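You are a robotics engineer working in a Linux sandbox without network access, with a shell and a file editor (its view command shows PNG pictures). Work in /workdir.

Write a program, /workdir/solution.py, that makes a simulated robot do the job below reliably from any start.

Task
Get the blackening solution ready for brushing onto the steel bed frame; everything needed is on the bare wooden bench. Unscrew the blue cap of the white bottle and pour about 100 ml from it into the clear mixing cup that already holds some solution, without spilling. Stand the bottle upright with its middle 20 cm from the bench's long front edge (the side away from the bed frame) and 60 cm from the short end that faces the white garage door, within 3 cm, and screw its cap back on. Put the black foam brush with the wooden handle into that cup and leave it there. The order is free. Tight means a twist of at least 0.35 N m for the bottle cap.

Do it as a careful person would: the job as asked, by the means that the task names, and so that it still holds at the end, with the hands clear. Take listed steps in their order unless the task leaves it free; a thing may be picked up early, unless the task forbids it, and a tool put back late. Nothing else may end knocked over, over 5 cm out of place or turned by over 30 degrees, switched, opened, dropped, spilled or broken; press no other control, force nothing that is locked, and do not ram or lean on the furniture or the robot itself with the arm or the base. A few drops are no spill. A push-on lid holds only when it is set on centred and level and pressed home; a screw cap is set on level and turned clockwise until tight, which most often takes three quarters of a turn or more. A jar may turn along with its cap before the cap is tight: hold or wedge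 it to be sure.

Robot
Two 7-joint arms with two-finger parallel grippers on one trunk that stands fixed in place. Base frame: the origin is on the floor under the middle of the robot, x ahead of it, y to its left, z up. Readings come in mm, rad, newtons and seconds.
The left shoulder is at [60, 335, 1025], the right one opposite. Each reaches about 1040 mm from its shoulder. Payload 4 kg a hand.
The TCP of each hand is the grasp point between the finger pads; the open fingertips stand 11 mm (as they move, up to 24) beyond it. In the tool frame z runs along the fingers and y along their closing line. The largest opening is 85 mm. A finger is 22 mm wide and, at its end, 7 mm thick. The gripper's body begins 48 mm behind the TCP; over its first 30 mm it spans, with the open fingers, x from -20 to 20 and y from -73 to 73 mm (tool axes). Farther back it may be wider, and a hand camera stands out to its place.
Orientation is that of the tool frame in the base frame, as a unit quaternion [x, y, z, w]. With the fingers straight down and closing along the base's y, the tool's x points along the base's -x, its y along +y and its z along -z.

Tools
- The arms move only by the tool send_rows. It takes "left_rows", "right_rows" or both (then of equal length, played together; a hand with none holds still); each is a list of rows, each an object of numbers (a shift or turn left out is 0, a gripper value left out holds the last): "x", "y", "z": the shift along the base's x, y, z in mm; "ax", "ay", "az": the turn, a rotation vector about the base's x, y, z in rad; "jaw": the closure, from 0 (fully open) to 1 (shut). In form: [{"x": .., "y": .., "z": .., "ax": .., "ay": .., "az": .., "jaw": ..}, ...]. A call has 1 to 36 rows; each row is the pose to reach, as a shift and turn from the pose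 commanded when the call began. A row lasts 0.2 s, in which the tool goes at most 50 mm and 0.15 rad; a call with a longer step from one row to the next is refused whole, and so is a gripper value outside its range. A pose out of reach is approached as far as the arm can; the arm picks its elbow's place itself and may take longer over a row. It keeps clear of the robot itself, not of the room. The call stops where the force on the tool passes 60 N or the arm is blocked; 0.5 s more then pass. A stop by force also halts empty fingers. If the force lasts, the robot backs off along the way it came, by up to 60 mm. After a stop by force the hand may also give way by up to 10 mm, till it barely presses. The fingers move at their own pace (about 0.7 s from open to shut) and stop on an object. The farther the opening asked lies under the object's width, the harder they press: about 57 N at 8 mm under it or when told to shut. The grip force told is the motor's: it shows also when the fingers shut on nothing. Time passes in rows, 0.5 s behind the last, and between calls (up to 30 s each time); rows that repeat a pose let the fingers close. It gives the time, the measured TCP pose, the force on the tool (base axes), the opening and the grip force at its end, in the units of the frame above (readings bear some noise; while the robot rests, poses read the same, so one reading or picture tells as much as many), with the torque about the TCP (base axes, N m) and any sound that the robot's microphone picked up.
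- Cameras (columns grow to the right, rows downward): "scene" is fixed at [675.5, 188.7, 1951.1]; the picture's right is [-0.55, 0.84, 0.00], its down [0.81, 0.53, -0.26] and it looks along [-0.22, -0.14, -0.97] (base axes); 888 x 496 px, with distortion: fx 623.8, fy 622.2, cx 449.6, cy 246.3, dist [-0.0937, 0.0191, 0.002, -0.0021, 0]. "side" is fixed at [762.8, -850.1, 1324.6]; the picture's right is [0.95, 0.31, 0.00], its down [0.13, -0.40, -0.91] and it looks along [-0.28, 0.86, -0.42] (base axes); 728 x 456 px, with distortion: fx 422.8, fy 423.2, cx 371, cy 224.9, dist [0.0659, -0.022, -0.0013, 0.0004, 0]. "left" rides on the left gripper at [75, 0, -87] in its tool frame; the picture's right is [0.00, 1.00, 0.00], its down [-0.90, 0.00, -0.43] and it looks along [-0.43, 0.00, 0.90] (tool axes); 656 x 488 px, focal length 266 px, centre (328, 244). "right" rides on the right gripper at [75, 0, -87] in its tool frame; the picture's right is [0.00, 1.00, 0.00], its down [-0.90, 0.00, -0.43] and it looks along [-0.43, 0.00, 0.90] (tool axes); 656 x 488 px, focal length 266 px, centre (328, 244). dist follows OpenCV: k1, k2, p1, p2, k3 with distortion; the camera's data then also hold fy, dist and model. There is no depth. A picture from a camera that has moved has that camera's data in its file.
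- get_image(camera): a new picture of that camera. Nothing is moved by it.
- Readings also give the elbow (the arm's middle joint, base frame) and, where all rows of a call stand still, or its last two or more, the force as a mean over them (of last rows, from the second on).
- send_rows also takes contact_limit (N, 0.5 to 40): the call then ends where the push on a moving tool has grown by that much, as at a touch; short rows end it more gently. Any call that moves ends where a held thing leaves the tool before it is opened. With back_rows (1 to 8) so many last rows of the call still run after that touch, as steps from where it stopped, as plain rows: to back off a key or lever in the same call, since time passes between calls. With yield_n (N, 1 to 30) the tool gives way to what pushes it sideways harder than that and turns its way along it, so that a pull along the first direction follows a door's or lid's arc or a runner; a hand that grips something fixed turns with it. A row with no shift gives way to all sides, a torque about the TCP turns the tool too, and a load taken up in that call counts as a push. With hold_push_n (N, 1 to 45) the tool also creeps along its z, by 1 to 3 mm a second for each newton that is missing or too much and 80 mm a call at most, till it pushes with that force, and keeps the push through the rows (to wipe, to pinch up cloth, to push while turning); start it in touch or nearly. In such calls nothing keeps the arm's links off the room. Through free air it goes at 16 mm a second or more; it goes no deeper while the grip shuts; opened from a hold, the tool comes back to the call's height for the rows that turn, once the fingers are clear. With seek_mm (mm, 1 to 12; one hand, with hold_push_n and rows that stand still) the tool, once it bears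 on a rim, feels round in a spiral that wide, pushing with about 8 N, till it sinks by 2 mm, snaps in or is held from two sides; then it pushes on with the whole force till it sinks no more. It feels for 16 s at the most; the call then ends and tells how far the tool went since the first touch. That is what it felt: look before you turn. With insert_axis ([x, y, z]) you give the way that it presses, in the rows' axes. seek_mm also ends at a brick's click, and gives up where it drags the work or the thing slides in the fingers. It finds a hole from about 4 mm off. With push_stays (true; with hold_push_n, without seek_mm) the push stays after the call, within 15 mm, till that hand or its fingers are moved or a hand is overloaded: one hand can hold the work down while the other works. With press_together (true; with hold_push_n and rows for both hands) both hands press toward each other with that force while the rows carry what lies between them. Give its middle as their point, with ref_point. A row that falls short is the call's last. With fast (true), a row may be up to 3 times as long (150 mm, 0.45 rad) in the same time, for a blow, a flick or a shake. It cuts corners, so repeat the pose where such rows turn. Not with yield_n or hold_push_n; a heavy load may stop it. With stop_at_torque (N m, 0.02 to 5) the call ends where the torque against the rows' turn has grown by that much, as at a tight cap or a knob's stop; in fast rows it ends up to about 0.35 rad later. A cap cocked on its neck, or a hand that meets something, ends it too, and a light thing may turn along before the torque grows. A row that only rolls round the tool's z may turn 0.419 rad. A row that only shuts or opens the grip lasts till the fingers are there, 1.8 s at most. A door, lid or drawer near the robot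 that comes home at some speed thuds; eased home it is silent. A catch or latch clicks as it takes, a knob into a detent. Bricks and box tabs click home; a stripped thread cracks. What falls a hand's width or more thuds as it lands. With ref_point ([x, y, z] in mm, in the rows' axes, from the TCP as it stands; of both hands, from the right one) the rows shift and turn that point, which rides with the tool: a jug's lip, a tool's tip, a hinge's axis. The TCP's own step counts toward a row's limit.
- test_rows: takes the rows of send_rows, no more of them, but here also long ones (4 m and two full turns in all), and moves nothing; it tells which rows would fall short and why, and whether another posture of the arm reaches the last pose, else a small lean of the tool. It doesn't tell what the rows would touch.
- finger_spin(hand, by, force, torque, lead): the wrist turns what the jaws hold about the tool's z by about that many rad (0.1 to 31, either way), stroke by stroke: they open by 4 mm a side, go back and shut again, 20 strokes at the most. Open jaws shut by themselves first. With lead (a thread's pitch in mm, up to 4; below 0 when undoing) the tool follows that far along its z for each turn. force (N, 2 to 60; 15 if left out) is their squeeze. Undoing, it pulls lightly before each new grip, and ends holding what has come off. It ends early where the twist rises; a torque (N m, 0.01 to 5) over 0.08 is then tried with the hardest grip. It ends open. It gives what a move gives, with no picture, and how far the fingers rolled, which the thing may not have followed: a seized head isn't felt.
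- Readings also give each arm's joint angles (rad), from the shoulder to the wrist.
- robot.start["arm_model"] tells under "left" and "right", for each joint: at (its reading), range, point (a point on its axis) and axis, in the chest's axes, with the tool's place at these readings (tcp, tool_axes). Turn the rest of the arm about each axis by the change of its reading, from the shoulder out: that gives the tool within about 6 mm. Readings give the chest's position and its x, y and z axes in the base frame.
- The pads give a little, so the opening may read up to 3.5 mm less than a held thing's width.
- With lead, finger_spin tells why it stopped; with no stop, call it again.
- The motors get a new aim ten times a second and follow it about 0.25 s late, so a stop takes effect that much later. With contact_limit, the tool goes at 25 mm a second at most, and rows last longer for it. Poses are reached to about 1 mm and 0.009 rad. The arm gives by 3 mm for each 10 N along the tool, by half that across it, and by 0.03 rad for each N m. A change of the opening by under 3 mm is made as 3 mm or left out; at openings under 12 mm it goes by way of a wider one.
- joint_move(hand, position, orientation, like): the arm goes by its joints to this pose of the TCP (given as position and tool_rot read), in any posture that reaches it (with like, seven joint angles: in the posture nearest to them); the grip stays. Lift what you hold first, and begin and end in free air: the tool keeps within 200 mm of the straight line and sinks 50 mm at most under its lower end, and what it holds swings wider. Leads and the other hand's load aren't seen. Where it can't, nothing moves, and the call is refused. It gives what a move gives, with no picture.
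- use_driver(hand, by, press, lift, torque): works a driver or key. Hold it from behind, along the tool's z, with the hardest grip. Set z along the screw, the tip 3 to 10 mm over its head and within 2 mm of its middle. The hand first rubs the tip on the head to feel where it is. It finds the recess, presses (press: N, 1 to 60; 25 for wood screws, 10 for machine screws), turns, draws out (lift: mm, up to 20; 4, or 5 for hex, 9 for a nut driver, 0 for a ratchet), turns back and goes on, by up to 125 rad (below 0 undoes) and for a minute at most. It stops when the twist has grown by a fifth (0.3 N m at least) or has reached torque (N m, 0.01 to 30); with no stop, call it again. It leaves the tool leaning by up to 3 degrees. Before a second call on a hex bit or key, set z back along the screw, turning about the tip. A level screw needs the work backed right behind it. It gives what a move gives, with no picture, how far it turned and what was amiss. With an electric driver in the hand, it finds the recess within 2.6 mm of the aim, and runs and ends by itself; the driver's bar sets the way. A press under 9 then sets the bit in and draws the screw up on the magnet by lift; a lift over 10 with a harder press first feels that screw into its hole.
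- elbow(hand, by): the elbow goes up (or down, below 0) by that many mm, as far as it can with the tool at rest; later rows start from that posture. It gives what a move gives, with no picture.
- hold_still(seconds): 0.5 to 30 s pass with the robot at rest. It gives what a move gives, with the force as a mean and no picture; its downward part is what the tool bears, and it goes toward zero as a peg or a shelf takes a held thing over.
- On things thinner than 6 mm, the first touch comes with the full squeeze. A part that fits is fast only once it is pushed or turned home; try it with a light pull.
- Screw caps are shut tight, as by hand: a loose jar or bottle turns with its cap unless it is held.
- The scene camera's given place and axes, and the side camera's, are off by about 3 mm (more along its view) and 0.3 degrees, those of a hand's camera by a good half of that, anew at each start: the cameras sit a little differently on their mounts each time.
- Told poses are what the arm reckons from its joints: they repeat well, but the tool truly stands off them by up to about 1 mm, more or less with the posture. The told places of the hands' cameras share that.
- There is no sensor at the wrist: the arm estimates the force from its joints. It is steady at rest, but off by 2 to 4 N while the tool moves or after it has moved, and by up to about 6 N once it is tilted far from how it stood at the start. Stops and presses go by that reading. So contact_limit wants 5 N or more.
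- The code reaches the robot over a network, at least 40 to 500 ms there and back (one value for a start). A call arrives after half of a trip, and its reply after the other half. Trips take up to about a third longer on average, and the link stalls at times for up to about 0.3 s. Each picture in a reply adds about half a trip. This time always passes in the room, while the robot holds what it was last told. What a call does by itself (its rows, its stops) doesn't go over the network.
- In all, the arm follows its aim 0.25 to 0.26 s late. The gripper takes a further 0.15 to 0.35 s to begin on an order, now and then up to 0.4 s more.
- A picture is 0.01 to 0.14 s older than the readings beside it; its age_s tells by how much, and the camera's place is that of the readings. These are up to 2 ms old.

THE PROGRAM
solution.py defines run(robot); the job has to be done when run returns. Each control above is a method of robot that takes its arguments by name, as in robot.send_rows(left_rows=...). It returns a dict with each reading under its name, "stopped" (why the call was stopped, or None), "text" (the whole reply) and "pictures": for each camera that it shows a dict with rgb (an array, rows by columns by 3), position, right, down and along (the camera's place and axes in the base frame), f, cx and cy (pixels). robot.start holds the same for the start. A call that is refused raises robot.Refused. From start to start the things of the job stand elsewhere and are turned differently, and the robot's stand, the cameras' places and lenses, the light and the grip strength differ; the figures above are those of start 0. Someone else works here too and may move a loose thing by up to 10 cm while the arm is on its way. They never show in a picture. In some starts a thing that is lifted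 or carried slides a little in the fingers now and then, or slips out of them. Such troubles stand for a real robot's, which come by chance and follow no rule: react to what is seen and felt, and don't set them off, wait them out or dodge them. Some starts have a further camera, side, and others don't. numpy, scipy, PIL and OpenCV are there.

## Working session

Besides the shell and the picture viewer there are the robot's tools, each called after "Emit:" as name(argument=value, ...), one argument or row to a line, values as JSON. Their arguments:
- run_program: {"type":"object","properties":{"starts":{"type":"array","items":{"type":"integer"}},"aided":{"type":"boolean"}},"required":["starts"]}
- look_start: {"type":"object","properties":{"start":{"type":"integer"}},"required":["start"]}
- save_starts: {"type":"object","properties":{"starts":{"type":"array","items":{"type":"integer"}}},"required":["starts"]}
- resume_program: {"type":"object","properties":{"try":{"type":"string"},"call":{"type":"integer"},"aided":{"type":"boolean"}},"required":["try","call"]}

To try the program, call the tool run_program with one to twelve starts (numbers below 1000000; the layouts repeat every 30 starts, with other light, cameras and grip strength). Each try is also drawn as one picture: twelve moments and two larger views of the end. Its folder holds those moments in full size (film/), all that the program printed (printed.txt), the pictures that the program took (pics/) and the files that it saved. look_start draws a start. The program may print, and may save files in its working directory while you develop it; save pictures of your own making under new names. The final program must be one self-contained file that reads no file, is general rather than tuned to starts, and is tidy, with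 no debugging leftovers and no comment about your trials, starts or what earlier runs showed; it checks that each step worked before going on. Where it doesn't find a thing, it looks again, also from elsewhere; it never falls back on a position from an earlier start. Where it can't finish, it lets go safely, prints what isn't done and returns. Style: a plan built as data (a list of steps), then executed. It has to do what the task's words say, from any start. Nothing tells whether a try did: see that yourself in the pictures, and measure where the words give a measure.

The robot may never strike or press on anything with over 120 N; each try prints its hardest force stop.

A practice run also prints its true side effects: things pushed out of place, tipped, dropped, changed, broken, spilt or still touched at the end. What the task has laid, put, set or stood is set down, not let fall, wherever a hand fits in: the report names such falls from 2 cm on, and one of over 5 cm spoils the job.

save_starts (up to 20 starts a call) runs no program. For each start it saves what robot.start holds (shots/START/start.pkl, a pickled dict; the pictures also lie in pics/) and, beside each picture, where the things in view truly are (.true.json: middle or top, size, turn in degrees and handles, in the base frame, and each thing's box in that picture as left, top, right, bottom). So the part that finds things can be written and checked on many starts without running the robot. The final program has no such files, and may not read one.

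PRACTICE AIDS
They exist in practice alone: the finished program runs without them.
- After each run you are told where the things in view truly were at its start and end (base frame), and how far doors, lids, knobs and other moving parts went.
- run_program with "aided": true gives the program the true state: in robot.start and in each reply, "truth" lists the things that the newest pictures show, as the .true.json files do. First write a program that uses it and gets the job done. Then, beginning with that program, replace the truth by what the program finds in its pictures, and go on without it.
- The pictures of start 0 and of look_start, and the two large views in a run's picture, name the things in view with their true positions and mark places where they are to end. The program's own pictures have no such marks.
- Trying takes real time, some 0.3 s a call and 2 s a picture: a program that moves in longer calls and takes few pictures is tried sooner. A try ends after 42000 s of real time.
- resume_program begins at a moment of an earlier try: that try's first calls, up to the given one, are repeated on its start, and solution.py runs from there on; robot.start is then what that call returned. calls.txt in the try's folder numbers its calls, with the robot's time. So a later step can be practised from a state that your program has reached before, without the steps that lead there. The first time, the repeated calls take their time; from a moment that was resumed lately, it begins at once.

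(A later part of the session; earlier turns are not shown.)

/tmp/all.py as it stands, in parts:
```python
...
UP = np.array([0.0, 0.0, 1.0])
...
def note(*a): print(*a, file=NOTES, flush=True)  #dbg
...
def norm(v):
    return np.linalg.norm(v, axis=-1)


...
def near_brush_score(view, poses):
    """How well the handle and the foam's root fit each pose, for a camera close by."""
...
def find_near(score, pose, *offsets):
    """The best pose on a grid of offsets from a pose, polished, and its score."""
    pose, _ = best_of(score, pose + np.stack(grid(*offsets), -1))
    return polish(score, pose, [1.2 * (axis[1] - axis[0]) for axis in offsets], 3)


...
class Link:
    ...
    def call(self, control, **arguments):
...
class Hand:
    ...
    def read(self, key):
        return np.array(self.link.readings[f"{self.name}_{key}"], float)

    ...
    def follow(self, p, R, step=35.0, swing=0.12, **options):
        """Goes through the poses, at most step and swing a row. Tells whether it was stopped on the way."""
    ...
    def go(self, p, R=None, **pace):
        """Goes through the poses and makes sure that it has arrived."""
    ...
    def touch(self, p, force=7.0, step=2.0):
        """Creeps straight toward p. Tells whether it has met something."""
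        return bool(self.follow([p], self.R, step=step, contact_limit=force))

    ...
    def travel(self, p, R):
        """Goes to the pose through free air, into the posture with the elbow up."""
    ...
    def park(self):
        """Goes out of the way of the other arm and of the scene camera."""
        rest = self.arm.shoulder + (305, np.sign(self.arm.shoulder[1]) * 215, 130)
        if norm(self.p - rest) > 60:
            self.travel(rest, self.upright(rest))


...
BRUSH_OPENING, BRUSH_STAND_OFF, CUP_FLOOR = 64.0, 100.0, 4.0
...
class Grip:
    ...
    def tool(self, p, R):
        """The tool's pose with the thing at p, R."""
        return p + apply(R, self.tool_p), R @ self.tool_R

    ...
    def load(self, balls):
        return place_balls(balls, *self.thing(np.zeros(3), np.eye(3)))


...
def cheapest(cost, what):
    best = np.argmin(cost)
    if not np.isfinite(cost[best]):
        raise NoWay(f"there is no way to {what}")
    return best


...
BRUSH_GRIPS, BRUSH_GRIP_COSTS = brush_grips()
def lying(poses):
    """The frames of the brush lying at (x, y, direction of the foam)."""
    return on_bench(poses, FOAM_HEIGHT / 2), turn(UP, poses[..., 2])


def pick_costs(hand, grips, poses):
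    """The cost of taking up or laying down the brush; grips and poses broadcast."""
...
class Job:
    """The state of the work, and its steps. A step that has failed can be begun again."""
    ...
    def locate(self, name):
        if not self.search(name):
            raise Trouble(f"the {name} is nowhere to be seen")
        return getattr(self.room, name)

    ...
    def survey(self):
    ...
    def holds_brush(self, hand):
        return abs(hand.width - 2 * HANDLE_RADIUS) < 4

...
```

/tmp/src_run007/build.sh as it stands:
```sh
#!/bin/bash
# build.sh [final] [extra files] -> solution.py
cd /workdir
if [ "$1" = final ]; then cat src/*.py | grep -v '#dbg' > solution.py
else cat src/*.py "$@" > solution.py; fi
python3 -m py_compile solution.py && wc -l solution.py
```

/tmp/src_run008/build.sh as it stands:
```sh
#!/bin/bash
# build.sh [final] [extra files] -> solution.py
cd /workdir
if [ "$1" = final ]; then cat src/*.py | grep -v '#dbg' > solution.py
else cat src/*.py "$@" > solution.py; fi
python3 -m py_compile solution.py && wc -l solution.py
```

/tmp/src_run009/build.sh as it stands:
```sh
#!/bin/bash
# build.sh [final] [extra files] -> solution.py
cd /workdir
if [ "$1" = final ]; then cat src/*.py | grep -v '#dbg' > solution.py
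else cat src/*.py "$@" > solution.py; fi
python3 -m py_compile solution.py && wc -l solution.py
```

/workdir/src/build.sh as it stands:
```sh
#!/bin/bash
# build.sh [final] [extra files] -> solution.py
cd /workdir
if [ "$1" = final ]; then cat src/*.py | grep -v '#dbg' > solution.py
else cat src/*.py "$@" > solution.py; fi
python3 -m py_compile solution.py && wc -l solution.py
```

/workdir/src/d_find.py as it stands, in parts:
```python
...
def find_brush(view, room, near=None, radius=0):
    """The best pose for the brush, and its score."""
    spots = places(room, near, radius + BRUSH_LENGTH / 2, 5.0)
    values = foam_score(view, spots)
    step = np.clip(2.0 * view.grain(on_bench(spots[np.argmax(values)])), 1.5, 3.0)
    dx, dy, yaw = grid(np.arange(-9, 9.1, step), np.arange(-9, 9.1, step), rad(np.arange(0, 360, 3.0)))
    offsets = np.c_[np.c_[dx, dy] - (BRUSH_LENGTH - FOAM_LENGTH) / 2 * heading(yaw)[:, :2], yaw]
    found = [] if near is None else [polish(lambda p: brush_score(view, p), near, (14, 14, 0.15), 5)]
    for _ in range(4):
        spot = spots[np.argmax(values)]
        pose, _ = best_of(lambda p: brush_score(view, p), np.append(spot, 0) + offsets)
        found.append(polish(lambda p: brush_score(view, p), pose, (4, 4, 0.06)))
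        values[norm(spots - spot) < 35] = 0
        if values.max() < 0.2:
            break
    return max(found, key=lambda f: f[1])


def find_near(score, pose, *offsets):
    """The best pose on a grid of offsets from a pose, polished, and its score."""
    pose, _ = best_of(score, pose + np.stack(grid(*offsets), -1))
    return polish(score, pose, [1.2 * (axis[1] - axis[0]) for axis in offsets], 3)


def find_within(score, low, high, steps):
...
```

```bash
cd /workdir
cp -r src /tmp/src_run010; python - <<'E'
import json,glob
f=sorted(glob.glob('/workdir/shots/25/pics/*scene.true.json'))[0]
d=json.load(open(f)); print(json.dumps(d)[:900])
E
cat > dev/x_grip.py <<'E'


def true_brush(job, cam="scene"):
    reply = job.link.call("get_image", camera=cam)
    t = reply.get("truth")
    things = t if isinstance(t, list) else sum((v if isinstance(v, list) else [v] for v in t.values()), [])
    for th in things:
        if isinstance(th, dict) and "brush" in str(th.get("name", "")):
            return th
    return str(t)[:300]


def run(robot):
    job = Job(robot)
    job.survey()
    job.left.park()
    room, hand = job.room, job.right
    grip = BRUSH_GRIPS[np.argmin(norm(BRUSH_GRIPS.tool_p - (-58, 0, 18.3)) + norm(BRUSH_GRIPS.tool_R[:, :, 0] - (-1, 0, 0)))]
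    for k, opening in enumerate([9.0, 9.0, 0, 9.0, 9.0, 0, 9.0]):
        try:
            hand.park()
            job.locate("brush")
            costs = pick_costs(hand, BRUSH_GRIPS, room.brush) + BRUSH_GRIP_COSTS + np.abs(BRUSH_GRIPS.tool_p[:, 0] + 58) / 10
            grip = BRUSH_GRIPS[cheapest(costs, "pick")]
            p, R = grip.tool(*lying(room.brush))
            hand.grip(BRUSH_OPENING)
            hand.travel(p - BRUSH_STAND_OFF * R[:, 2], R)
            view, offsets = hand.view(), np.arange(-20, 21, 2.0)
            pose, value = find_near(lambda b: near_brush_score(view, b), room.brush, offsets, offsets, offsets[::2] / 130)
            p, R = grip.tool(*lying(pose))
            hand.go(p - np.array([65, 20])[:, None] * R[:, 2], R, step=15)
            if hand.touch(p, force=8, step=2.5):
                hand.go(hand.p + 1.5 * UP)
            hand.grip(opening)

            def log(what):
                th = true_brush(job)
                m = th.get("middle") if isinstance(th, dict) else None
                note("X", k, opening, what, "t %.1f" % job.link.readings["clock"], hand.p, hand.width, hand.read("grasp_force"),
                     None if m is None else (np.array(m) - hand.p) @ hand.R, th if m is None else m)
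            log("gripped")
            home = hand.p
            for j, off in enumerate([(0, 0, 45), (-30, 40, 70), (-30, -50, 70), (-30, 40, 70), (0, 0, 45)]):
                stopped = hand.follow([home + off], R, step=12)
                log("move %d %s" % (j, "LOST" if stopped else ""))
                if stopped or not job.holds_brush(hand):
                    break
            else:
                hand.view()
                hand.touch(home + 2 * UP, force=8, step=5)
            hand.grip(BRUSH_OPENING)
            hand.go(hand.p + 80 * UP, step=25)
            log("after")
        except Trouble as trouble:
            note("TROUBLE", trouble)
E
src/build.sh dev/x_grip.py
```

```text
{"time_s": 0.0, "things": [{"name": "blackener bottle", "centre": [688.0, -25.0, 884.0], "size": [72.0, 72.0, 168.0], "yaw": 178.0, "tilt": 0, "foot_top_z": [800.0, 968.0], "box": [423, 318, 456, 354]}, {"name": "mixing cup", "centre": [600.0, 321.0, 862.0], "size": [101.0, 98.0, 124.0], "yaw": -172.0, "tilt": 0, "foot_top_z": [800.0, 924.0], "box": [518, 198, 564, 249]}, {"name": "bare bench top", "top": [905.0, -165.0, 800.0], "size": [1290.0, 760.0], "yaw": -90.0}, {"name": "foam brush", "centre": [672.0, -290.0, 808.0], "size": [175.0, 50.0, 16.0], "yaw": 82.0, "tilt": 0, "foot_top_z": [800.0, 816.0], "box": [308, 369, 381, 414]}, {"name": "bottle cap", "centre": [688.0, -25.0, 963.0], "size": [33.0, 33.0, 16.0], "yaw": 178.0, "tilt": 0, "foot_top_z": [955.0, 971.0], "box": [431, 324, 447, 341]}]}
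2095 solution.py
```

```bash
cd /workdir && python - <<'E'
s=open('dev/x_grip.py').read()
a=s.index('    t = reply.get'); b=s.index('def run(')
s=s[:a]+'''    found = []

    def walk(t):
        if isinstance(t, dict):
            if "brush" in str(t.get("name", "")):
                found.append(t)
            else:
                for v in t.values():
                    walk(v)
        elif isinstance(t, (list, tuple)):
            for v in t:
                walk(v)
    walk(reply.get("truth"))
    return found[0] if found else "unseen"


'''+s[b:]
s=s.replace('th.get("middle")','th.get("centre")').replace('th if m is None else m)','th if m is None else (m, th.get("yaw"), th.get("tilt")))')
open('dev/x_grip.py','w').write(s)
E
src/build.sh dev/x_grip.py
```

```text
2103 solution.py
```

Emit:
run_program(
  starts=[25,12,10,28],
  aided=true,
)

```text
start 25: the program ran to its end; ended at 249 s after 172 calls; force stops 0; side effects: none; picture: runs/011_start25/film.png
truly, at the start (base frame, mm): blackener bottle middle [688.0, -25.0, 884.0], turned 178.0 degrees; mixing cup middle [600.0, 321.0, 862.0], turned -172.0 degrees; bare bench top top [905.0, -165.0, 800.0], turned -90.0 degrees; foam brush middle [672.0, -290.0, 808.0], turned 82.0 degrees; bottle cap middle [688.0, -25.0, 963.0], turned 178.0 degrees
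truly, at the end (base frame, mm): blackener bottle middle [688.0, -25.0, 884.0], turned 178.0 degrees; mixing cup middle [600.0, 321.0, 862.0], turned -172.0 degrees; bare bench top top [905.0, -165.0, 800.0], turned -90.0 degrees; foam brush middle [677.0, -290.0, 808.0], turned 76.0 degrees; steel centre leg middle [854.0, -300.0, 900.0], turned -90.0 degrees; 14 mm spanner middle [880.0, -440.0, 804.0], turned -5.0 degrees; steel centre leg middle [854.0, -170.0, 900.0], turned -90.0 degrees; hammer-in insert middle [830.0, -540.0, 819.0], turned -70.0 degrees; hammer-in insert middle [854.0, -170.0, 991.0], turned -90.0 degrees; levelling foot middle [854.0, -170.0, 1017.0], turned -90.0 degrees; hammer-in insert middle [820.0, -620.0, 819.0], turned -102.0 degrees; bottle cap middle [688.0, -25.0, 963.0], turned 178.0 degrees; hammer-in insert middle [905.0, -580.0, 819.0], turned -115.0 degrees; steel sample plate middle [804.0, 10.0, 805.0], turned -90.0 degrees; hammer-in insert middle [830.0, -700.0, 819.0], turned -83.0 degrees; yellow wax applicator middle [1030.0, -200.0, 814.0]

start 12: the program ran to its end; ended at 262 s after 182 calls; force stops 0; side effects: none; picture: runs/011_start12/film.png
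truly, at the start (base frame, mm): blackener bottle middle [757.0, 12.0, 884.0], turned 86.0 degrees; mixing cup middle [695.0, 415.0, 862.0], turned -42.0 degrees; bare bench top top [955.0, -115.0, 800.0], turned -90.0 degrees; foam brush middle [683.0, -314.0, 808.0], turned 177.0 degrees; bottle cap middle [757.0, 12.0, 963.0], turned 86.0 degrees
truly, at the end (base frame, mm): blackener bottle middle [757.0, 12.0, 884.0], turned 86.0 degrees; mixing cup middle [695.0, 415.0, 862.0], turned -42.0 degrees; bare bench top top [955.0, -115.0, 800.0], turned -90.0 degrees; foam brush middle [685.0, -311.0, 808.0], turned 176.0 degrees; steel centre leg middle [909.0, -250.0, 900.0], turned -90.0 degrees; 14 mm spanner middle [930.0, -390.0, 804.0], turned -5.0 degrees; hammer-in insert middle [880.0, -490.0, 819.0], turned -70.0 degrees; steel centre leg middle [909.0, -120.0, 900.0], turned -90.0 degrees; hammer-in insert middle [909.0, -120.0, 991.0], turned -90.0 degrees; levelling foot middle [909.0, -120.0, 1017.0], turned -90.0 degrees; hammer-in insert middle [870.0, -570.0, 819.0], turned -102.0 degrees; hammer-in insert middle [955.0, -530.0, 819.0], turned -115.0 degrees; bottle cap middle [757.0, 12.0, 963.0], turned 86.0 degrees; levelling foot middle [1055.0, -401.0, 827.0], turned -90.0 degrees; hammer-in insert middle [880.0, -650.0, 819.0], turned -83.0 degrees; levelling foot middle [1067.0, -467.0, 827.0], turned -90.0 degrees

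start 10: the program ran to its end; ended at 319 s after 185 calls; force stops 0; side effects: none; picture: runs/011_start10/film.png
truly, at the start (base frame, mm): blackener bottle middle [696.0, -2.0, 884.0], turned 18.0 degrees; mixing cup middle [651.0, 238.0, 862.0], turned 132.0 degrees; bare bench top top [905.0, -115.0, 800.0], turned -90.0 degrees; foam brush middle [668.0, -248.0, 808.0], turned 170.0 degrees; bottle cap middle [696.0, -2.0, 963.0], turned 18.0 degrees
truly, at the end (base frame, mm): blackener bottle middle [696.0, -2.0, 884.0], turned 18.0 degrees; mixing cup middle [651.0, 238.0, 862.0], turned 132.0 degrees; bare bench top top [905.0, -115.0, 800.0], turned -90.0 degrees; foam brush middle [666.0, -283.0, 808.0], turned 166.0 degrees; steel centre leg middle [862.0, -250.0, 900.0], turned -90.0 degrees; 14 mm spanner middle [880.0, -390.0, 804.0], turned -5.0 degrees; steel centre leg middle [862.0, -120.0, 900.0], turned -90.0 degrees; hammer-in insert middle [830.0, -490.0, 819.0], turned -70.0 degrees; hammer-in insert middle [862.0, -120.0, 991.0], turned -90.0 degrees; levelling foot middle [862.0, -120.0, 1017.0], turned -90.0 degrees; bottle cap middle [696.0, -2.0, 963.0], turned 18.0 degrees; hammer-in insert middle [820.0, -570.0, 819.0], turned -102.0 degrees; hammer-in insert middle [905.0, -530.0, 819.0], turned -115.0 degrees; levelling foot middle [1005.0, -401.0, 827.0], turned -90.0 degrees; yellow wax applicator middle [1030.0, -150.0, 814.0]; levelling foot middle [1017.0, -467.0, 827.0], turned -90.0 degrees

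start 28: the program ran to its end; ended at 280 s after 176 calls; force stops 0; side effects: none; picture: runs/011_start28/film.png
truly, at the start (base frame, mm): blackener bottle middle [683.0, 19.0, 884.0], turned 22.0 degrees; mixing cup middle [747.0, 160.0, 862.0], turned 93.0 degrees; bare bench top top [955.0, -65.0, 800.0], turned -90.0 degrees; foam brush middle [757.0, -254.0, 808.0], turned -115.0 degrees; bottle cap middle [683.0, 19.0, 963.0], turned 22.0 degrees
truly, at the end (base frame, mm): blackener bottle middle [683.0, 19.0, 884.0], turned 22.0 degrees; mixing cup middle [747.0, 160.0, 862.0], turned 93.0 degrees; bare bench top top [955.0, -65.0, 800.0], turned -90.0 degrees; foam brush middle [756.0, -251.0, 808.0], turned -116.0 degrees; steel centre leg middle [917.0, -200.0, 900.0], turned -90.0 degrees; steel centre leg middle [917.0, -70.0, 900.0], turned -90.0 degrees; hammer-in insert middle [917.0, -70.0, 991.0], turned -90.0 degrees; levelling foot middle [917.0, -70.0, 1017.0], turned -90.0 degrees; 14 mm spanner middle [930.0, -340.0, 804.0], turned -5.0 degrees; bottle cap middle [683.0, 19.0, 963.0], turned 22.0 degrees; hammer-in insert middle [880.0, -440.0, 819.0], turned -70.0 degrees; yellow wax applicator middle [1080.0, -100.0, 814.0]; steel sample plate middle [867.0, 110.0, 805.0], turned -90.0 degrees; hammer-in insert middle [955.0, -480.0, 819.0], turned -115.0 degrees; hammer-in insert middle [870.0, -520.0, 819.0], turned -102.0 degrees; paste wax tin middle [1027.0, 50.0, 821.0], turned -80.0 degrees
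```

```bash
cd /workdir; for s in 25 12 10 28; do echo "## $s"; grep -E "^X|TROUBLE" runs/011_start$s/notes.txt | python -c "
import sys,re
for l in sys.stdin:
    if 'TROUBLE' in l: print(l.strip()); continue
    m=re.match(r'X (\d) (\S+) (.*?) t (\S+) \[(.*?)\] (\S+) (\S+) (\[.*?\]|None) (.*)',l)
    k,o,w,t,p,wd,f,rel,rest=m.groups()
    rel=' '.join('%.0f'%float(v) for v in rel.strip('[]').split()) if rel!='None' else '-'
    tilt=rest.strip().rstrip(')').split(',')[-1]
    if w=='gripped': print('\n',k,o,'F',f,end=': ')
    print(('after %s'%rest.strip()) if w=='after' else '%s[%s|%s]w%s'%('LOST' if 'LOST' in w else '',rel,tilt.strip(),wd),end=' ')
"; echo; done
```

```text
## 25

 0 9.0 F 1.2: [58 0 19|0]w10.1 [59 -0 20|1]w10.1 [59 -0 19|0]w10.1 [59 -0 20|0]w10.1 [58 -1 20|0]w10.1 [59 0 19|0]w10.1 after ([672.0, -290.0, 808.0], 80.0, 0) 
 1 9.0 F 0.1: [58 -1 18|0]w10.1 [59 -1 63|0]w10.1 [24 36 88|0]w10.1 [113 19 88|0]w10.1 [23 35 88|0]w10.1 [59 -1 62|0]w10.1 after ([674.0, -290.0, 808.0], 79.0, 0) 
 2 0 F 65.8: [58 -1 18|0]w10.1 [59 -0 18|0]w10.1 [58 0 18|0]w10.1 [58 0 19|0]w10.1 [58 0 19|0]w10.1 [59 -0 18|3]w10.1 after ([675.0, -290.0, 808.0], 77.0, 0) 
 3 9.0 F 2.1: [59 -0 19|0]w10.1 [58 -0 19|0]w10.1 [58 -0 18|1]w10.1 [58 0 19|0]w10.1 [59 0 18|1]w10.1 [59 -1 18|0]w10.1 after ([675.0, -290.0, 808.0], 77.0, 0) 
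 4 9.0 F 7.7: [59 -1 19|0]w10.1 [59 0 19|0]w10.1 [58 -0 19|0]w10.1 [59 0 19|0]w10.1 [58 -0 19|0]w10.1 [58 -0 19|0]w10.1 after ([675.0, -291.0, 808.0], 77.0, 0) 
 5 0 F 66.4: [59 -0 18|0]w10.1 [59 -0 18|0]w10.1 [60 -0 18|1]w10.1 [59 0 17|0]w10.1 [59 -0 18|0]w10.1 [59 -0 17|0]w10.1 after ([676.0, -290.0, 808.0], 77.0, 0) 
 6 9.0 F 1.5: [59 -1 18|0]w10.1 [59 -0 19|0]w10.1 [58 -0 18|0]w10.1 [58 0 18|0]w10.1 [59 -1 18|0]w10.1 [59 0 18|0]w10.1 after ([677.0, -290.0, 808.0], 76.0, 0) 
## 12

 0 9.0 F 5.9: [-54 0 18|0]w10.1 [-54 0 18|1]w10.1 [-54 -0 18|0]w10.1 [-54 -0 18|0]w10.1 [-54 0 18|0]w10.1 [-54 -1 19|1]w10.1 after ([684.0, -313.0, 808.0], 177.0, 0) 
 1 9.0 F 0.5: [-53 0 19|0]w10.1 [-51 0 37|22]w10.1 [-51 0 37|22]w10.1 [-51 0 37|22]w10.1 [-51 -0 38|22]w10.1 [-51 0 37|22]w10.1 after ([684.0, -312.0, 808.0], 177.0, 0) 
 2 0 F 50.3: [-53 -0 19|0]w10.1 [-53 -0 18|0]w10.1 [-53 -0 20|3]w10.1 [-53 -0 21|3]w10.1 [-53 0 20|3]w10.1 [-53 -0 20|3]w10.1 after ([684.0, -312.0, 808.0], 177.0, 0) 
 3 9.0 F 1.5: [-53 -0 19|0]w10.1 [-53 -0 19|0]w10.1 [-53 -0 19|0]w10.1 [-53 0 19|1]w10.1 [-54 0 19|0]w10.1 [-53 0 18|0]w10.1 after ([684.0, -313.0, 808.0], 177.0, 0) 
 4 9.0 F 0.0: [-53 -0 18|0]w10.1 [-54 -0 64|0]w10.1 [-21 38 89|0]w10.1 [-27 -52 88|0]w10.1 [-20 38 88|0]w10.1 [-53 -1 64|0]w10.1 after ([684.0, -312.0, 808.0], 177.0, 0) 
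 5 0 F 50.9: [-54 0 19|0]w10.1 [-53 -1 19|0]w10.1 [-53 -1 19|0]w10.1 [-54 -0 19|0]w10.1 [-54 -0 19|1]w10.1 [-54 -0 19|0]w10.1 after ([684.0, -311.0, 808.0], 176.0, 0) 
 6 9.0 F 4.3: [-53 -0 19|0]w10.1 [-53 -0 20|0]w10.1 [-53 0 19|0]w10.1 [-53 0 19|0]w10.1 [-54 0 19|0]w10.1 [-53 1 19|0]w10.1 after ([685.0, -311.0, 808.0], 176.0, 0) 
## 10

 0 9.0 F 7.4: [-59 1 7|0]w9.9 [-59 1 7|0]w9.9 [-60 1 7|0]w9.9 [-60 0 7|0]w9.9 [-59 1 7|0]w9.9 [-60 1 7|0]w9.9 after ([669.0, -247.0, 808.0], 171.0, 0) 
 1 9.0 F 6.5: [-59 0 6|0]w9.9 [-59 0 6|0]w9.9 [-59 -0 6|1]w9.9 [-60 0 6|1]w9.9 [-60 -0 5|0]w9.9 [-59 1 6|0]w9.9 after ([669.0, -244.0, 808.0], 170.0, 0) 
 2 0 F 58.8: [-54 0 9|0]w9.9 [-54 0 9|0]w9.9 [-53 1 9|0]w9.9 [-54 0 9|0]w9.9 [-54 0 9|0]w9.9 [-54 -1 9|0]w9.9 after ([670.0, -242.0, 808.0], 170.0, 0) 
 3 9.0 F 5.0: [-61 1 7|0]w9.9 [-60 1 7|1]w9.9 [-60 1 8|1]w9.9 [-60 0 8|0]w9.9 [-61 -0 7|0]w9.9 [-61 -0 6|1]w9.9 after ([671.0, -240.0, 808.0], 170.0, 0) 
 4 9.0 F 0.3: [-53 1 9|0]w9.9 [-55 -0 29|21]w9.9 [-52 1 40|32]w9.9 [-46 -7 82|0]w9.2 [-31 82 86|0]w9.2 [-60 47 53|0]w9.2 after ([666.0, -286.0, 808.0], 167.0, 0) 
 5 0 F 58.6: [-60 -0 19|0]w9.9 [-60 0 19|1]w9.9 [-60 0 18|1]w9.9 [-60 -0 18|1]w9.9 [-60 0 19|0]w9.9 [-60 -0 18|1]w9.9 after ([666.0, -284.0, 808.0], 166.0, 0) 
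 6 9.0 F 6.6: [-59 0 18|0]w9.9 [-59 0 18|1]w9.9 [-60 -0 18|0]w9.9 [-60 -1 18|0]w9.9 [-59 1 18|0]w9.9 [-59 -0 18|0]w9.9 after ([666.0, -283.0, 808.0], 166.0, 0) 
## 28

 0 9.0 F 6.6: [64 -0 5|0]w9.9 [64 -0 5|1]w9.9 [63 -0 5|0]w9.9 [64 0 5|0]w9.9 [64 0 6|0]w9.9 [64 -0 6|0]w9.9 after ([757.0, -254.0, 808.0], -116.0, 0) 
 1 9.0 F 1.0: [63 1 7|0]w9.9 [64 -0 21|14]w9.9 [65 -0 20|14]w9.9 [65 0 21|14]w9.9 [65 -0 21|14]w9.9 [65 1 20|14]w9.9 after ([756.0, -253.0, 808.0], -115.0, 0) 
 2 0 F 53.8: [64 0 6|0]w9.9 [64 0 6|1]w9.9 [64 0 5|0]w9.9 [64 0 6|1]w9.9 [64 -0 5|0]w9.9 [64 -0 5|0]w9.9 after ([756.0, -253.0, 808.0], -115.0, 0) 
 3 9.0 F 2.9: [64 -0 6|0]w9.9 [65 -0 15|8]w9.9 [66 0 15|9]w9.9 [66 0 16|9]w9.9 [66 -0 16|9]w9.9 [66 -0 15|9]w9.9 after ([756.0, -253.0, 808.0], -115.0, 0) 
 4 9.0 F 1.3: [64 -0 6|0]w9.9 [65 1 21|14]w9.9 [65 -0 20|14]w9.9 [66 0 21|14]w9.9 [66 0 20|14]w9.9 [65 0 21|14]w9.9 after ([755.0, -252.0, 808.0], -116.0, 0) 
 5 0 F 53.3: [64 -0 6|0]w9.9 [64 -1 6|0]w9.9 [64 -1 6|0]w9.9 [64 -0 6|0]w9.9 [64 -1 6|0]w9.9 [64 -1 6|0]w9.9 after ([755.0, -252.0, 808.0], -116.0, 0) 
 6 9.0 F 1.8: [64 -0 7|0]w9.9 [66 0 21|14]w9.9 [65 0 20|14]w9.9 [66 -0 21|14]w9.9 [65 0 19|14]w9.9 [65 0 20|13]w9.9 after ([756.0, -251.0, 808.0], -116.0, 0) 
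```

```bash
cd /workdir && python - <<'E'
s=open('dev/x_grip.py').read()
s=s[s.index('def run('):]
s=s.replace('[9.0, 9.0, 0, 9.0, 9.0, 0, 9.0]','[6.5, 0, 6.5, 6.5, 0, 6.5, 6.5]')
s=s.replace('+ np.abs(BRUSH_GRIPS.tool_p[:, 0] + 58) / 10','+ np.abs(BRUSH_GRIPS.tool_p[:, 0] + 66) / 10 + 5 * (BRUSH_GRIPS.tool_R[:, 0, 0] < 0)')
a=s.index('            def log('); b=s.index('            log("gripped")')
s=s[:a]+'''            def log(what):
                hand.view()
                note("X", k, opening, what, "t %.1f" % job.link.readings["clock"], hand.p, hand.width, hand.read("grasp_force"), grip.tool_p, grip.tool_R[:, 0])
'''+s[b:]
s=s.replace('''            hand.view()
                hand.touch''','''            hand.touch''')
s=s.replace('            log("after")\n','')
open('dev/x_grip.py','w').write('\n\n'+s)
print(s[-1300:])
E
src/build.sh dev/x_grip.py
```

```text
and.travel(p - BRUSH_STAND_OFF * R[:, 2], R)
            view, offsets = hand.view(), np.arange(-20, 21, 2.0)
            pose, value = find_near(lambda b: near_brush_score(view, b), room.brush, offsets, offsets, offsets[::2] / 130)
            p, R = grip.tool(*lying(pose))
            hand.go(p - np.array([65, 20])[:, None] * R[:, 2], R, step=15)
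            if hand.touch(p, force=8, step=2.5):
                hand.go(hand.p + 1.5 * UP)
            hand.grip(opening)

            def log(what):
                hand.view()
                note("X", k, opening, what, "t %.1f" % job.link.readings["clock"], hand.p, hand.width, hand.read("grasp_force"), grip.tool_p, grip.tool_R[:, 0])
            log("gripped")
            home = hand.p
            for j, off in enumerate([(0, 0, 45), (-30, 40, 70), (-30, -50, 70), (-30, 40, 70), (0, 0, 45)]):
                stopped = hand.follow([home + off], R, step=12)
                log("move %d %s" % (j, "LOST" if stopped else ""))
                if stopped or not job.holds_brush(hand):
                    break
            else:
                hand.touch(home + 2 * UP, force=8, step=5)
            hand.grip(BRUSH_OPENING)
            hand.go(hand.p + 80 * UP, step=25)
        except Trouble as trouble:
            note("TROUBLE", trouble)

2081 solution.py
```

Emit:
run_program(
  starts=[25,12,10,28],
)

```text
start 25: the program ran to its end; ended at 218 s after 146 calls; force stops 0; side effects: none; picture: runs/012_start25/film.png
truly, at the start (base frame, mm): blackener bottle middle [688.0, -25.0, 884.0], turned 178.0 degrees; mixing cup middle [600.0, 321.0, 862.0], turned -172.0 degrees; bare bench top top [905.0, -165.0, 800.0], turned -90.0 degrees; foam brush middle [672.0, -290.0, 808.0], turned 82.0 degrees; bottle cap middle [688.0, -25.0, 963.0], turned 178.0 degrees
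truly, at the end (base frame, mm): blackener bottle middle [688.0, -25.0, 884.0], turned 178.0 degrees; mixing cup middle [600.0, 321.0, 862.0], turned -172.0 degrees; bare bench top top [905.0, -165.0, 800.0], turned -90.0 degrees; foam brush middle [568.0, -454.0, 808.0], turned 80.0 degrees; hammer-in insert middle [830.0, -540.0, 819.0], turned -70.0 degrees; hammer-in insert middle [820.0, -620.0, 819.0], turned -102.0 degrees; hammer-in insert middle [830.0, -700.0, 819.0], turned -83.0 degrees; 14 mm spanner middle [880.0, -440.0, 804.0], turned -5.0 degrees; hammer-in insert middle [905.0, -580.0, 819.0], turned -115.0 degrees; steel centre leg middle [854.0, -300.0, 900.0], turned -90.0 degrees; hammer-in insert middle [910.0, -660.0, 819.0], turned -86.0 degrees

start 12: the program ran to its end; ended at 275 s after 156 calls; force stops 0; side effects: none; picture: runs/012_start12/film.png
truly, at the start (base frame, mm): blackener bottle middle [757.0, 12.0, 884.0], turned 86.0 degrees; mixing cup middle [695.0, 415.0, 862.0], turned -42.0 degrees; bare bench top top [955.0, -115.0, 800.0], turned -90.0 degrees; foam brush middle [683.0, -314.0, 808.0], turned 177.0 degrees; bottle cap middle [757.0, 12.0, 963.0], turned 86.0 degrees
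truly, at the end (base frame, mm): blackener bottle middle [757.0, 12.0, 884.0], turned 86.0 degrees; mixing cup middle [695.0, 415.0, 862.0], turned -42.0 degrees; bare bench top top [955.0, -115.0, 800.0], turned -90.0 degrees; foam brush middle [684.0, -314.0, 808.0], turned 177.0 degrees; steel centre leg middle [909.0, -250.0, 900.0], turned -90.0 degrees; hammer-in insert middle [880.0, -490.0, 819.0], turned -70.0 degrees; 14 mm spanner middle [930.0, -390.0, 804.0], turned -5.0 degrees; steel centre leg middle [909.0, -120.0, 900.0], turned -90.0 degrees; hammer-in insert middle [909.0, -120.0, 991.0], turned -90.0 degrees; levelling foot middle [909.0, -120.0, 1017.0], turned -90.0 degrees; hammer-in insert middle [870.0, -570.0, 819.0], turned -102.0 degrees; bottle cap middle [757.0, 12.0, 963.0], turned 86.0 degrees; hammer-in insert middle [955.0, -530.0, 819.0], turned -115.0 degrees; levelling foot middle [1055.0, -401.0, 827.0], turned -90.0 degrees; hammer-in insert middle [880.0, -650.0, 819.0], turned -83.0 degrees; hammer-in insert middle [960.0, -610.0, 819.0], turned -86.0 degrees

start 10: the program ran to its end; ended at 286 s after 155 calls; force stops 0; side effects: none; picture: runs/012_start10/film.png
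truly, at the start (base frame, mm): blackener bottle middle [696.0, -2.0, 884.0], turned 18.0 degrees; mixing cup middle [651.0, 238.0, 862.0], turned 132.0 degrees; bare bench top top [905.0, -115.0, 800.0], turned -90.0 degrees; foam brush middle [668.0, -248.0, 808.0], turned 170.0 degrees; bottle cap middle [696.0, -2.0, 963.0], turned 18.0 degrees
truly, at the end (base frame, mm): blackener bottle middle [696.0, -2.0, 884.0], turned 18.0 degrees; mixing cup middle [651.0, 238.0, 862.0], turned 132.0 degrees; bare bench top top [905.0, -115.0, 800.0], turned -90.0 degrees; foam brush middle [670.0, -208.0, 808.0], turned 169.0 degrees; steel centre leg middle [862.0, -250.0, 900.0], turned -90.0 degrees; steel centre leg middle [862.0, -120.0, 900.0], turned -90.0 degrees; hammer-in insert middle [862.0, -120.0, 991.0], turned -90.0 degrees; levelling foot middle [862.0, -120.0, 1017.0], turned -90.0 degrees; bottle cap middle [696.0, -2.0, 963.0], turned 18.0 degrees; 14 mm spanner middle [880.0, -390.0, 804.0], turned -5.0 degrees; hammer-in insert middle [830.0, -490.0, 819.0], turned -70.0 degrees; steel sample plate middle [812.0, 60.0, 805.0], turned -90.0 degrees; yellow wax applicator middle [1030.0, -150.0, 814.0]; levelling foot middle [1005.0, -401.0, 827.0], turned -90.0 degrees; paste wax tin middle [972.0, 0.0, 821.0], turned -80.0 degrees; hammer-in insert middle [905.0, -530.0, 819.0], turned -115.0 degrees

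start 28: the program ran to its end; ended at 251 s after 144 calls; force stops 0; side effects: none; picture: runs/012_start28/film.png
truly, at the start (base frame, mm): blackener bottle middle [683.0, 19.0, 884.0], turned 22.0 degrees; mixing cup middle [747.0, 160.0, 862.0], turned 93.0 degrees; bare bench top top [955.0, -65.0, 800.0], turned -90.0 degrees; foam brush middle [757.0, -254.0, 808.0], turned -115.0 degrees; bottle cap middle [683.0, 19.0, 963.0], turned 22.0 degrees
truly, at the end (base frame, mm): blackener bottle middle [683.0, 19.0, 884.0], turned 22.0 degrees; mixing cup middle [747.0, 160.0, 862.0], turned 93.0 degrees; bare bench top top [955.0, -65.0, 800.0], turned -90.0 degrees; foam brush middle [737.0, -193.0, 808.0], turned -111.0 degrees; steel centre leg middle [917.0, -70.0, 900.0], turned -90.0 degrees; steel centre leg middle [917.0, -200.0, 900.0], turned -90.0 degrees; bottle cap middle [683.0, 19.0, 963.0], turned 22.0 degrees; hammer-in insert middle [917.0, -70.0, 991.0], turned -90.0 degrees; levelling foot middle [917.0, -70.0, 1017.0], turned -90.0 degrees; steel sample plate middle [867.0, 110.0, 805.0], turned -90.0 degrees; 14 mm spanner middle [930.0, -340.0, 804.0], turned -5.0 degrees; yellow wax applicator middle [1080.0, -100.0, 814.0]; paste wax tin middle [1027.0, 50.0, 821.0], turned -80.0 degrees; hammer-in insert middle [880.0, -440.0, 819.0], turned -70.0 degrees; hammer-in insert middle [955.0, -480.0, 819.0], turned -115.0 degrees; wax tin lid middle [1037.0, 150.0, 805.0], turned -90.0 degrees
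```

```bash
cd /workdir; for s in 25 12 10 28; do echo "## $s"; grep -E "^X|TROUBLE|brush far" runs/012_start$s/notes.txt | python -c "
import sys,re
for l in sys.stdin:
    if 'TROUBLE' in l: print(l.strip()); continue
    if 'brush far' in l: print('\n   seen',l[l.index('['):].strip(),end=''); continue
    m=re.match(r'X (\d) (\S+) (.*?) t (\S+) \[(.*?)\] (\S+) (\S+) (.*)',l)
    k,o,w,t,p,wd,f,rest=m.groups()
    if w=='gripped': print('\n',k,o,'F',f,rest.strip(),end=': ')
    print('%sw%s'%('LOST(%s z%.0f)'%(w,float(p.split()[2])) if 'LOST' in w else '',wd),end=' ')
"; echo; done
```

```text
## 25

   seen [ 670.26 -292.11    1.44] 0.87
   seen [ 670.28 -292.21    1.44] 0.87
 0 6.5 F 21.7 [-70.01   0.    20.19] [ 0.97  0.   -0.22]: w10.1 w10.1 w10.1 w10.1 w10.1 LOST(move 4 LOST z876)w5.5 
   seen [ 648.95 -285.82    1.43] 0.88
 1 0 F 66.0 [-70.01   0.    20.19] [ 0.97  0.   -0.22]: w10.1 w10.1 w10.1 w10.1 w10.1 w10.1 
   seen [ 648.7  -286.18    1.43] 0.88
 2 6.5 F 42.2 [-70.01   0.    20.19] [ 0.97  0.   -0.22]: w10.1 w10.1 w10.1 w3.6 
   seen [ 618.35 -376.01    1.55] 0.86
 3 6.5 F 18.4 [-70.01   0.    20.19] [ 0.97  0.   -0.22]: w10.1 w10.1 w10.1 w10.1 w10.1 LOST(move 4 LOST z876)w6.1 
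   seen [ 600.52 -375.08    1.51] 0.83
 4 0 F 65.3 [-70.01   0.    20.19] [ 0.97  0.   -0.22]: w10.1 w10.1 w10.1 w10.1 w10.1 w10.1 
   seen [ 601.15 -375.3     1.5 ] 0.83
 5 6.5 F 36.8 [-70.01   0.    20.19] [ 0.97  0.   -0.22]: w10.1 w10.1 w10.1 w2.9 
   seen [ 566.94 -457.86    1.41] 0.84
 6 6.5 F 18.8 [-70.01   0.    20.19] [ 0.97  0.   -0.22]: w10.1 w10.1 w10.1 w10.1 w10.1 w10.1 
## 12

   seen [ 682.39 -315.42    3.1 ] 0.89
   seen [ 682.48 -315.32    3.1 ] 0.89
 0 6.5 F 32.8 [-29.31   0.    19.61] [ 0.77  0.   -0.64]: w10.1 w10.1 w10.1 w10.1 w10.1 w10.1 
   seen [ 682.13 -315.4     3.1 ] 0.89
 1 0 F 50.8 [-29.31   0.    19.61] [ 0.77  0.   -0.64]: w10.1 w10.1 w10.1 w10.1 w10.1 w10.1 
   seen [ 682.39 -315.59    3.1 ] 0.89
 2 6.5 F 30.5 [-29.31   0.    19.61] [ 0.77  0.   -0.64]: w10.1 w10.1 w10.1 w10.1 w10.1 w10.1 
   seen [ 682.06 -314.73    3.11] 0.89
 3 6.5 F 31.7 [-29.31   0.    19.61] [ 0.77  0.   -0.64]: w10.1 w10.1 w10.1 w10.1 w10.1 w10.1 
   seen [ 681.02 -315.23    3.11] 0.89
 4 0 F 50.9 [-29.31   0.    19.61] [ 0.77  0.   -0.64]: w10.1 w10.1 w10.1 w10.1 w10.1 w10.1 
   seen [ 682.11 -314.73    3.11] 0.88
 5 6.5 F 29.3 [-29.31   0.    19.61] [ 0.77  0.   -0.64]: w10.1 LOST(move 0 LOST z871)w5.9 
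   seen [ 683.2  -314.61    3.1 ] 0.89
 6 6.5 F 17.0 [-29.31   0.    19.61] [ 0.77  0.   -0.64]: w10.1 w10.1 w10.1 w10.1 w10.1 w10.1 
## 10

   seen [ 669.36 -249.96    2.97] 0.88
   seen [ 669.36 -249.96    2.97] 0.88
 0 6.5 F 38.3 [-67.98   0.    20.63] [ 0.89  0.   -0.45]: w9.9 w9.9 w9.9 w9.9 w9.9 w9.9 
   seen [ 669.19 -247.49    2.95] 0.88
 1 0 F 58.4 [-67.98   0.    20.63] [ 0.89  0.   -0.45]: w9.9 w9.9 w9.9 w9.9 w9.9 w9.9 
   seen [ 669.45 -245.48    2.93] 0.88
 2 6.5 F 38.7 [-67.98   0.    20.63] [ 0.89  0.   -0.45]: w9.9 w9.9 w9.9 w9.9 w9.9 w9.9 
   seen [ 669.66 -244.68    2.93] 0.88
 3 6.5 F 19.4 [-67.98   0.    20.63] [ 0.89  0.   -0.45]: w9.9 w9.9 w9.9 w9.9 w9.9 w9.9 
   seen [ 669.88 -242.3     2.94] 0.88
 4 0 F 58.7 [-67.98   0.    20.63] [ 0.89  0.   -0.45]: w9.9 w9.9 w9.9 w9.9 w9.9 w9.9 
   seen [ 670.32 -240.43    2.95] 0.88
 5 6.5 F 37.9 [-67.98   0.    20.63] [ 0.89  0.   -0.45]: w9.9 w9.9 w9.9 w9.9 LOST(move 3 LOST z898)w4.8 
   seen [ 669.99 -212.64    2.94] 0.88
 6 6.5 F 35.7 [-70.01   0.    20.19] [ 0.97  0.   -0.22]: w9.9 w9.9 w9.9 w9.9 w9.9 w9.9 
## 28

   seen [ 760.81 -257.27    4.26] 0.90
   seen [ 760.81 -257.27    4.26] 0.90
 0 6.5 F 35.2 [-67.98   0.    20.63] [ 0.89  0.   -0.45]: w9.9 LOST(move 0 LOST z874)w6.4 
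   seen [ 762.72 -252.8     4.27] 0.90
 1 0 F 53.6 [-67.98   0.    20.63] [ 0.89  0.   -0.45]: w9.9 w9.9 LOST(move 1 LOST z900)w0.0 
   seen [ 743.69 -199.43    4.34] 0.90
 2 6.5 F 32.4 [-67.98   0.    20.63] [ 0.89  0.   -0.45]: w9.9 w9.9 w9.9 w9.9 w9.9 w9.9 
   seen [ 743.3  -198.24    4.33] 0.90
 3 6.5 F 31.5 [-67.98   0.    20.63] [ 0.89  0.   -0.45]: w9.9 w9.9 w9.9 w9.9 w9.9 w9.9 
   seen [ 742.94 -198.08    4.33] 0.89
 4 0 F 53.8 [-67.98   0.    20.63] [ 0.89  0.   -0.45]: w9.9 w9.9 w9.9 w9.9 w9.9 w9.9 
   seen [ 741.32 -197.09    4.33] 0.89
 5 6.5 F 34.4 [-67.98   0.    20.63] [ 0.89  0.   -0.45]: w9.9 w9.9 w9.9 w9.9 w9.9 w9.9 
   seen [ 742.02 -197.43    4.34] 0.90
 6 6.5 F 34.1 [-67.98   0.    20.63] [ 0.89  0.   -0.45]: w9.9 w9.9 w9.9 w9.9 w9.9 w9.9 
```

```bash
cd /workdir && python - <<'E'
import cv2,glob,numpy as np
rows=[]
for s,(a,b) in ((25,(0,32)),(28,(0,16))):
    fs=sorted(glob.glob(f'runs/012_start{s}/pics/*_right.png'))[2:][a:b]
    ims=[]
    for f in fs:
        im=cv2.imread(f)[0:340,218:438].copy(); cv2.putText(im,f'{s}:'+f.split('/')[-1][:3],(3,14),0,0.5,(0,255,255),1); ims.append(cv2.resize(im,(110*1,170*1),interpolation=cv2.INTER_AREA))
    for i in range(0,len(ims),16): rows.append(np.hstack(ims[i:i+16]))
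cv2.imwrite('pics/z.png',np.vstack(rows))
E
```

```text
(no output)
```

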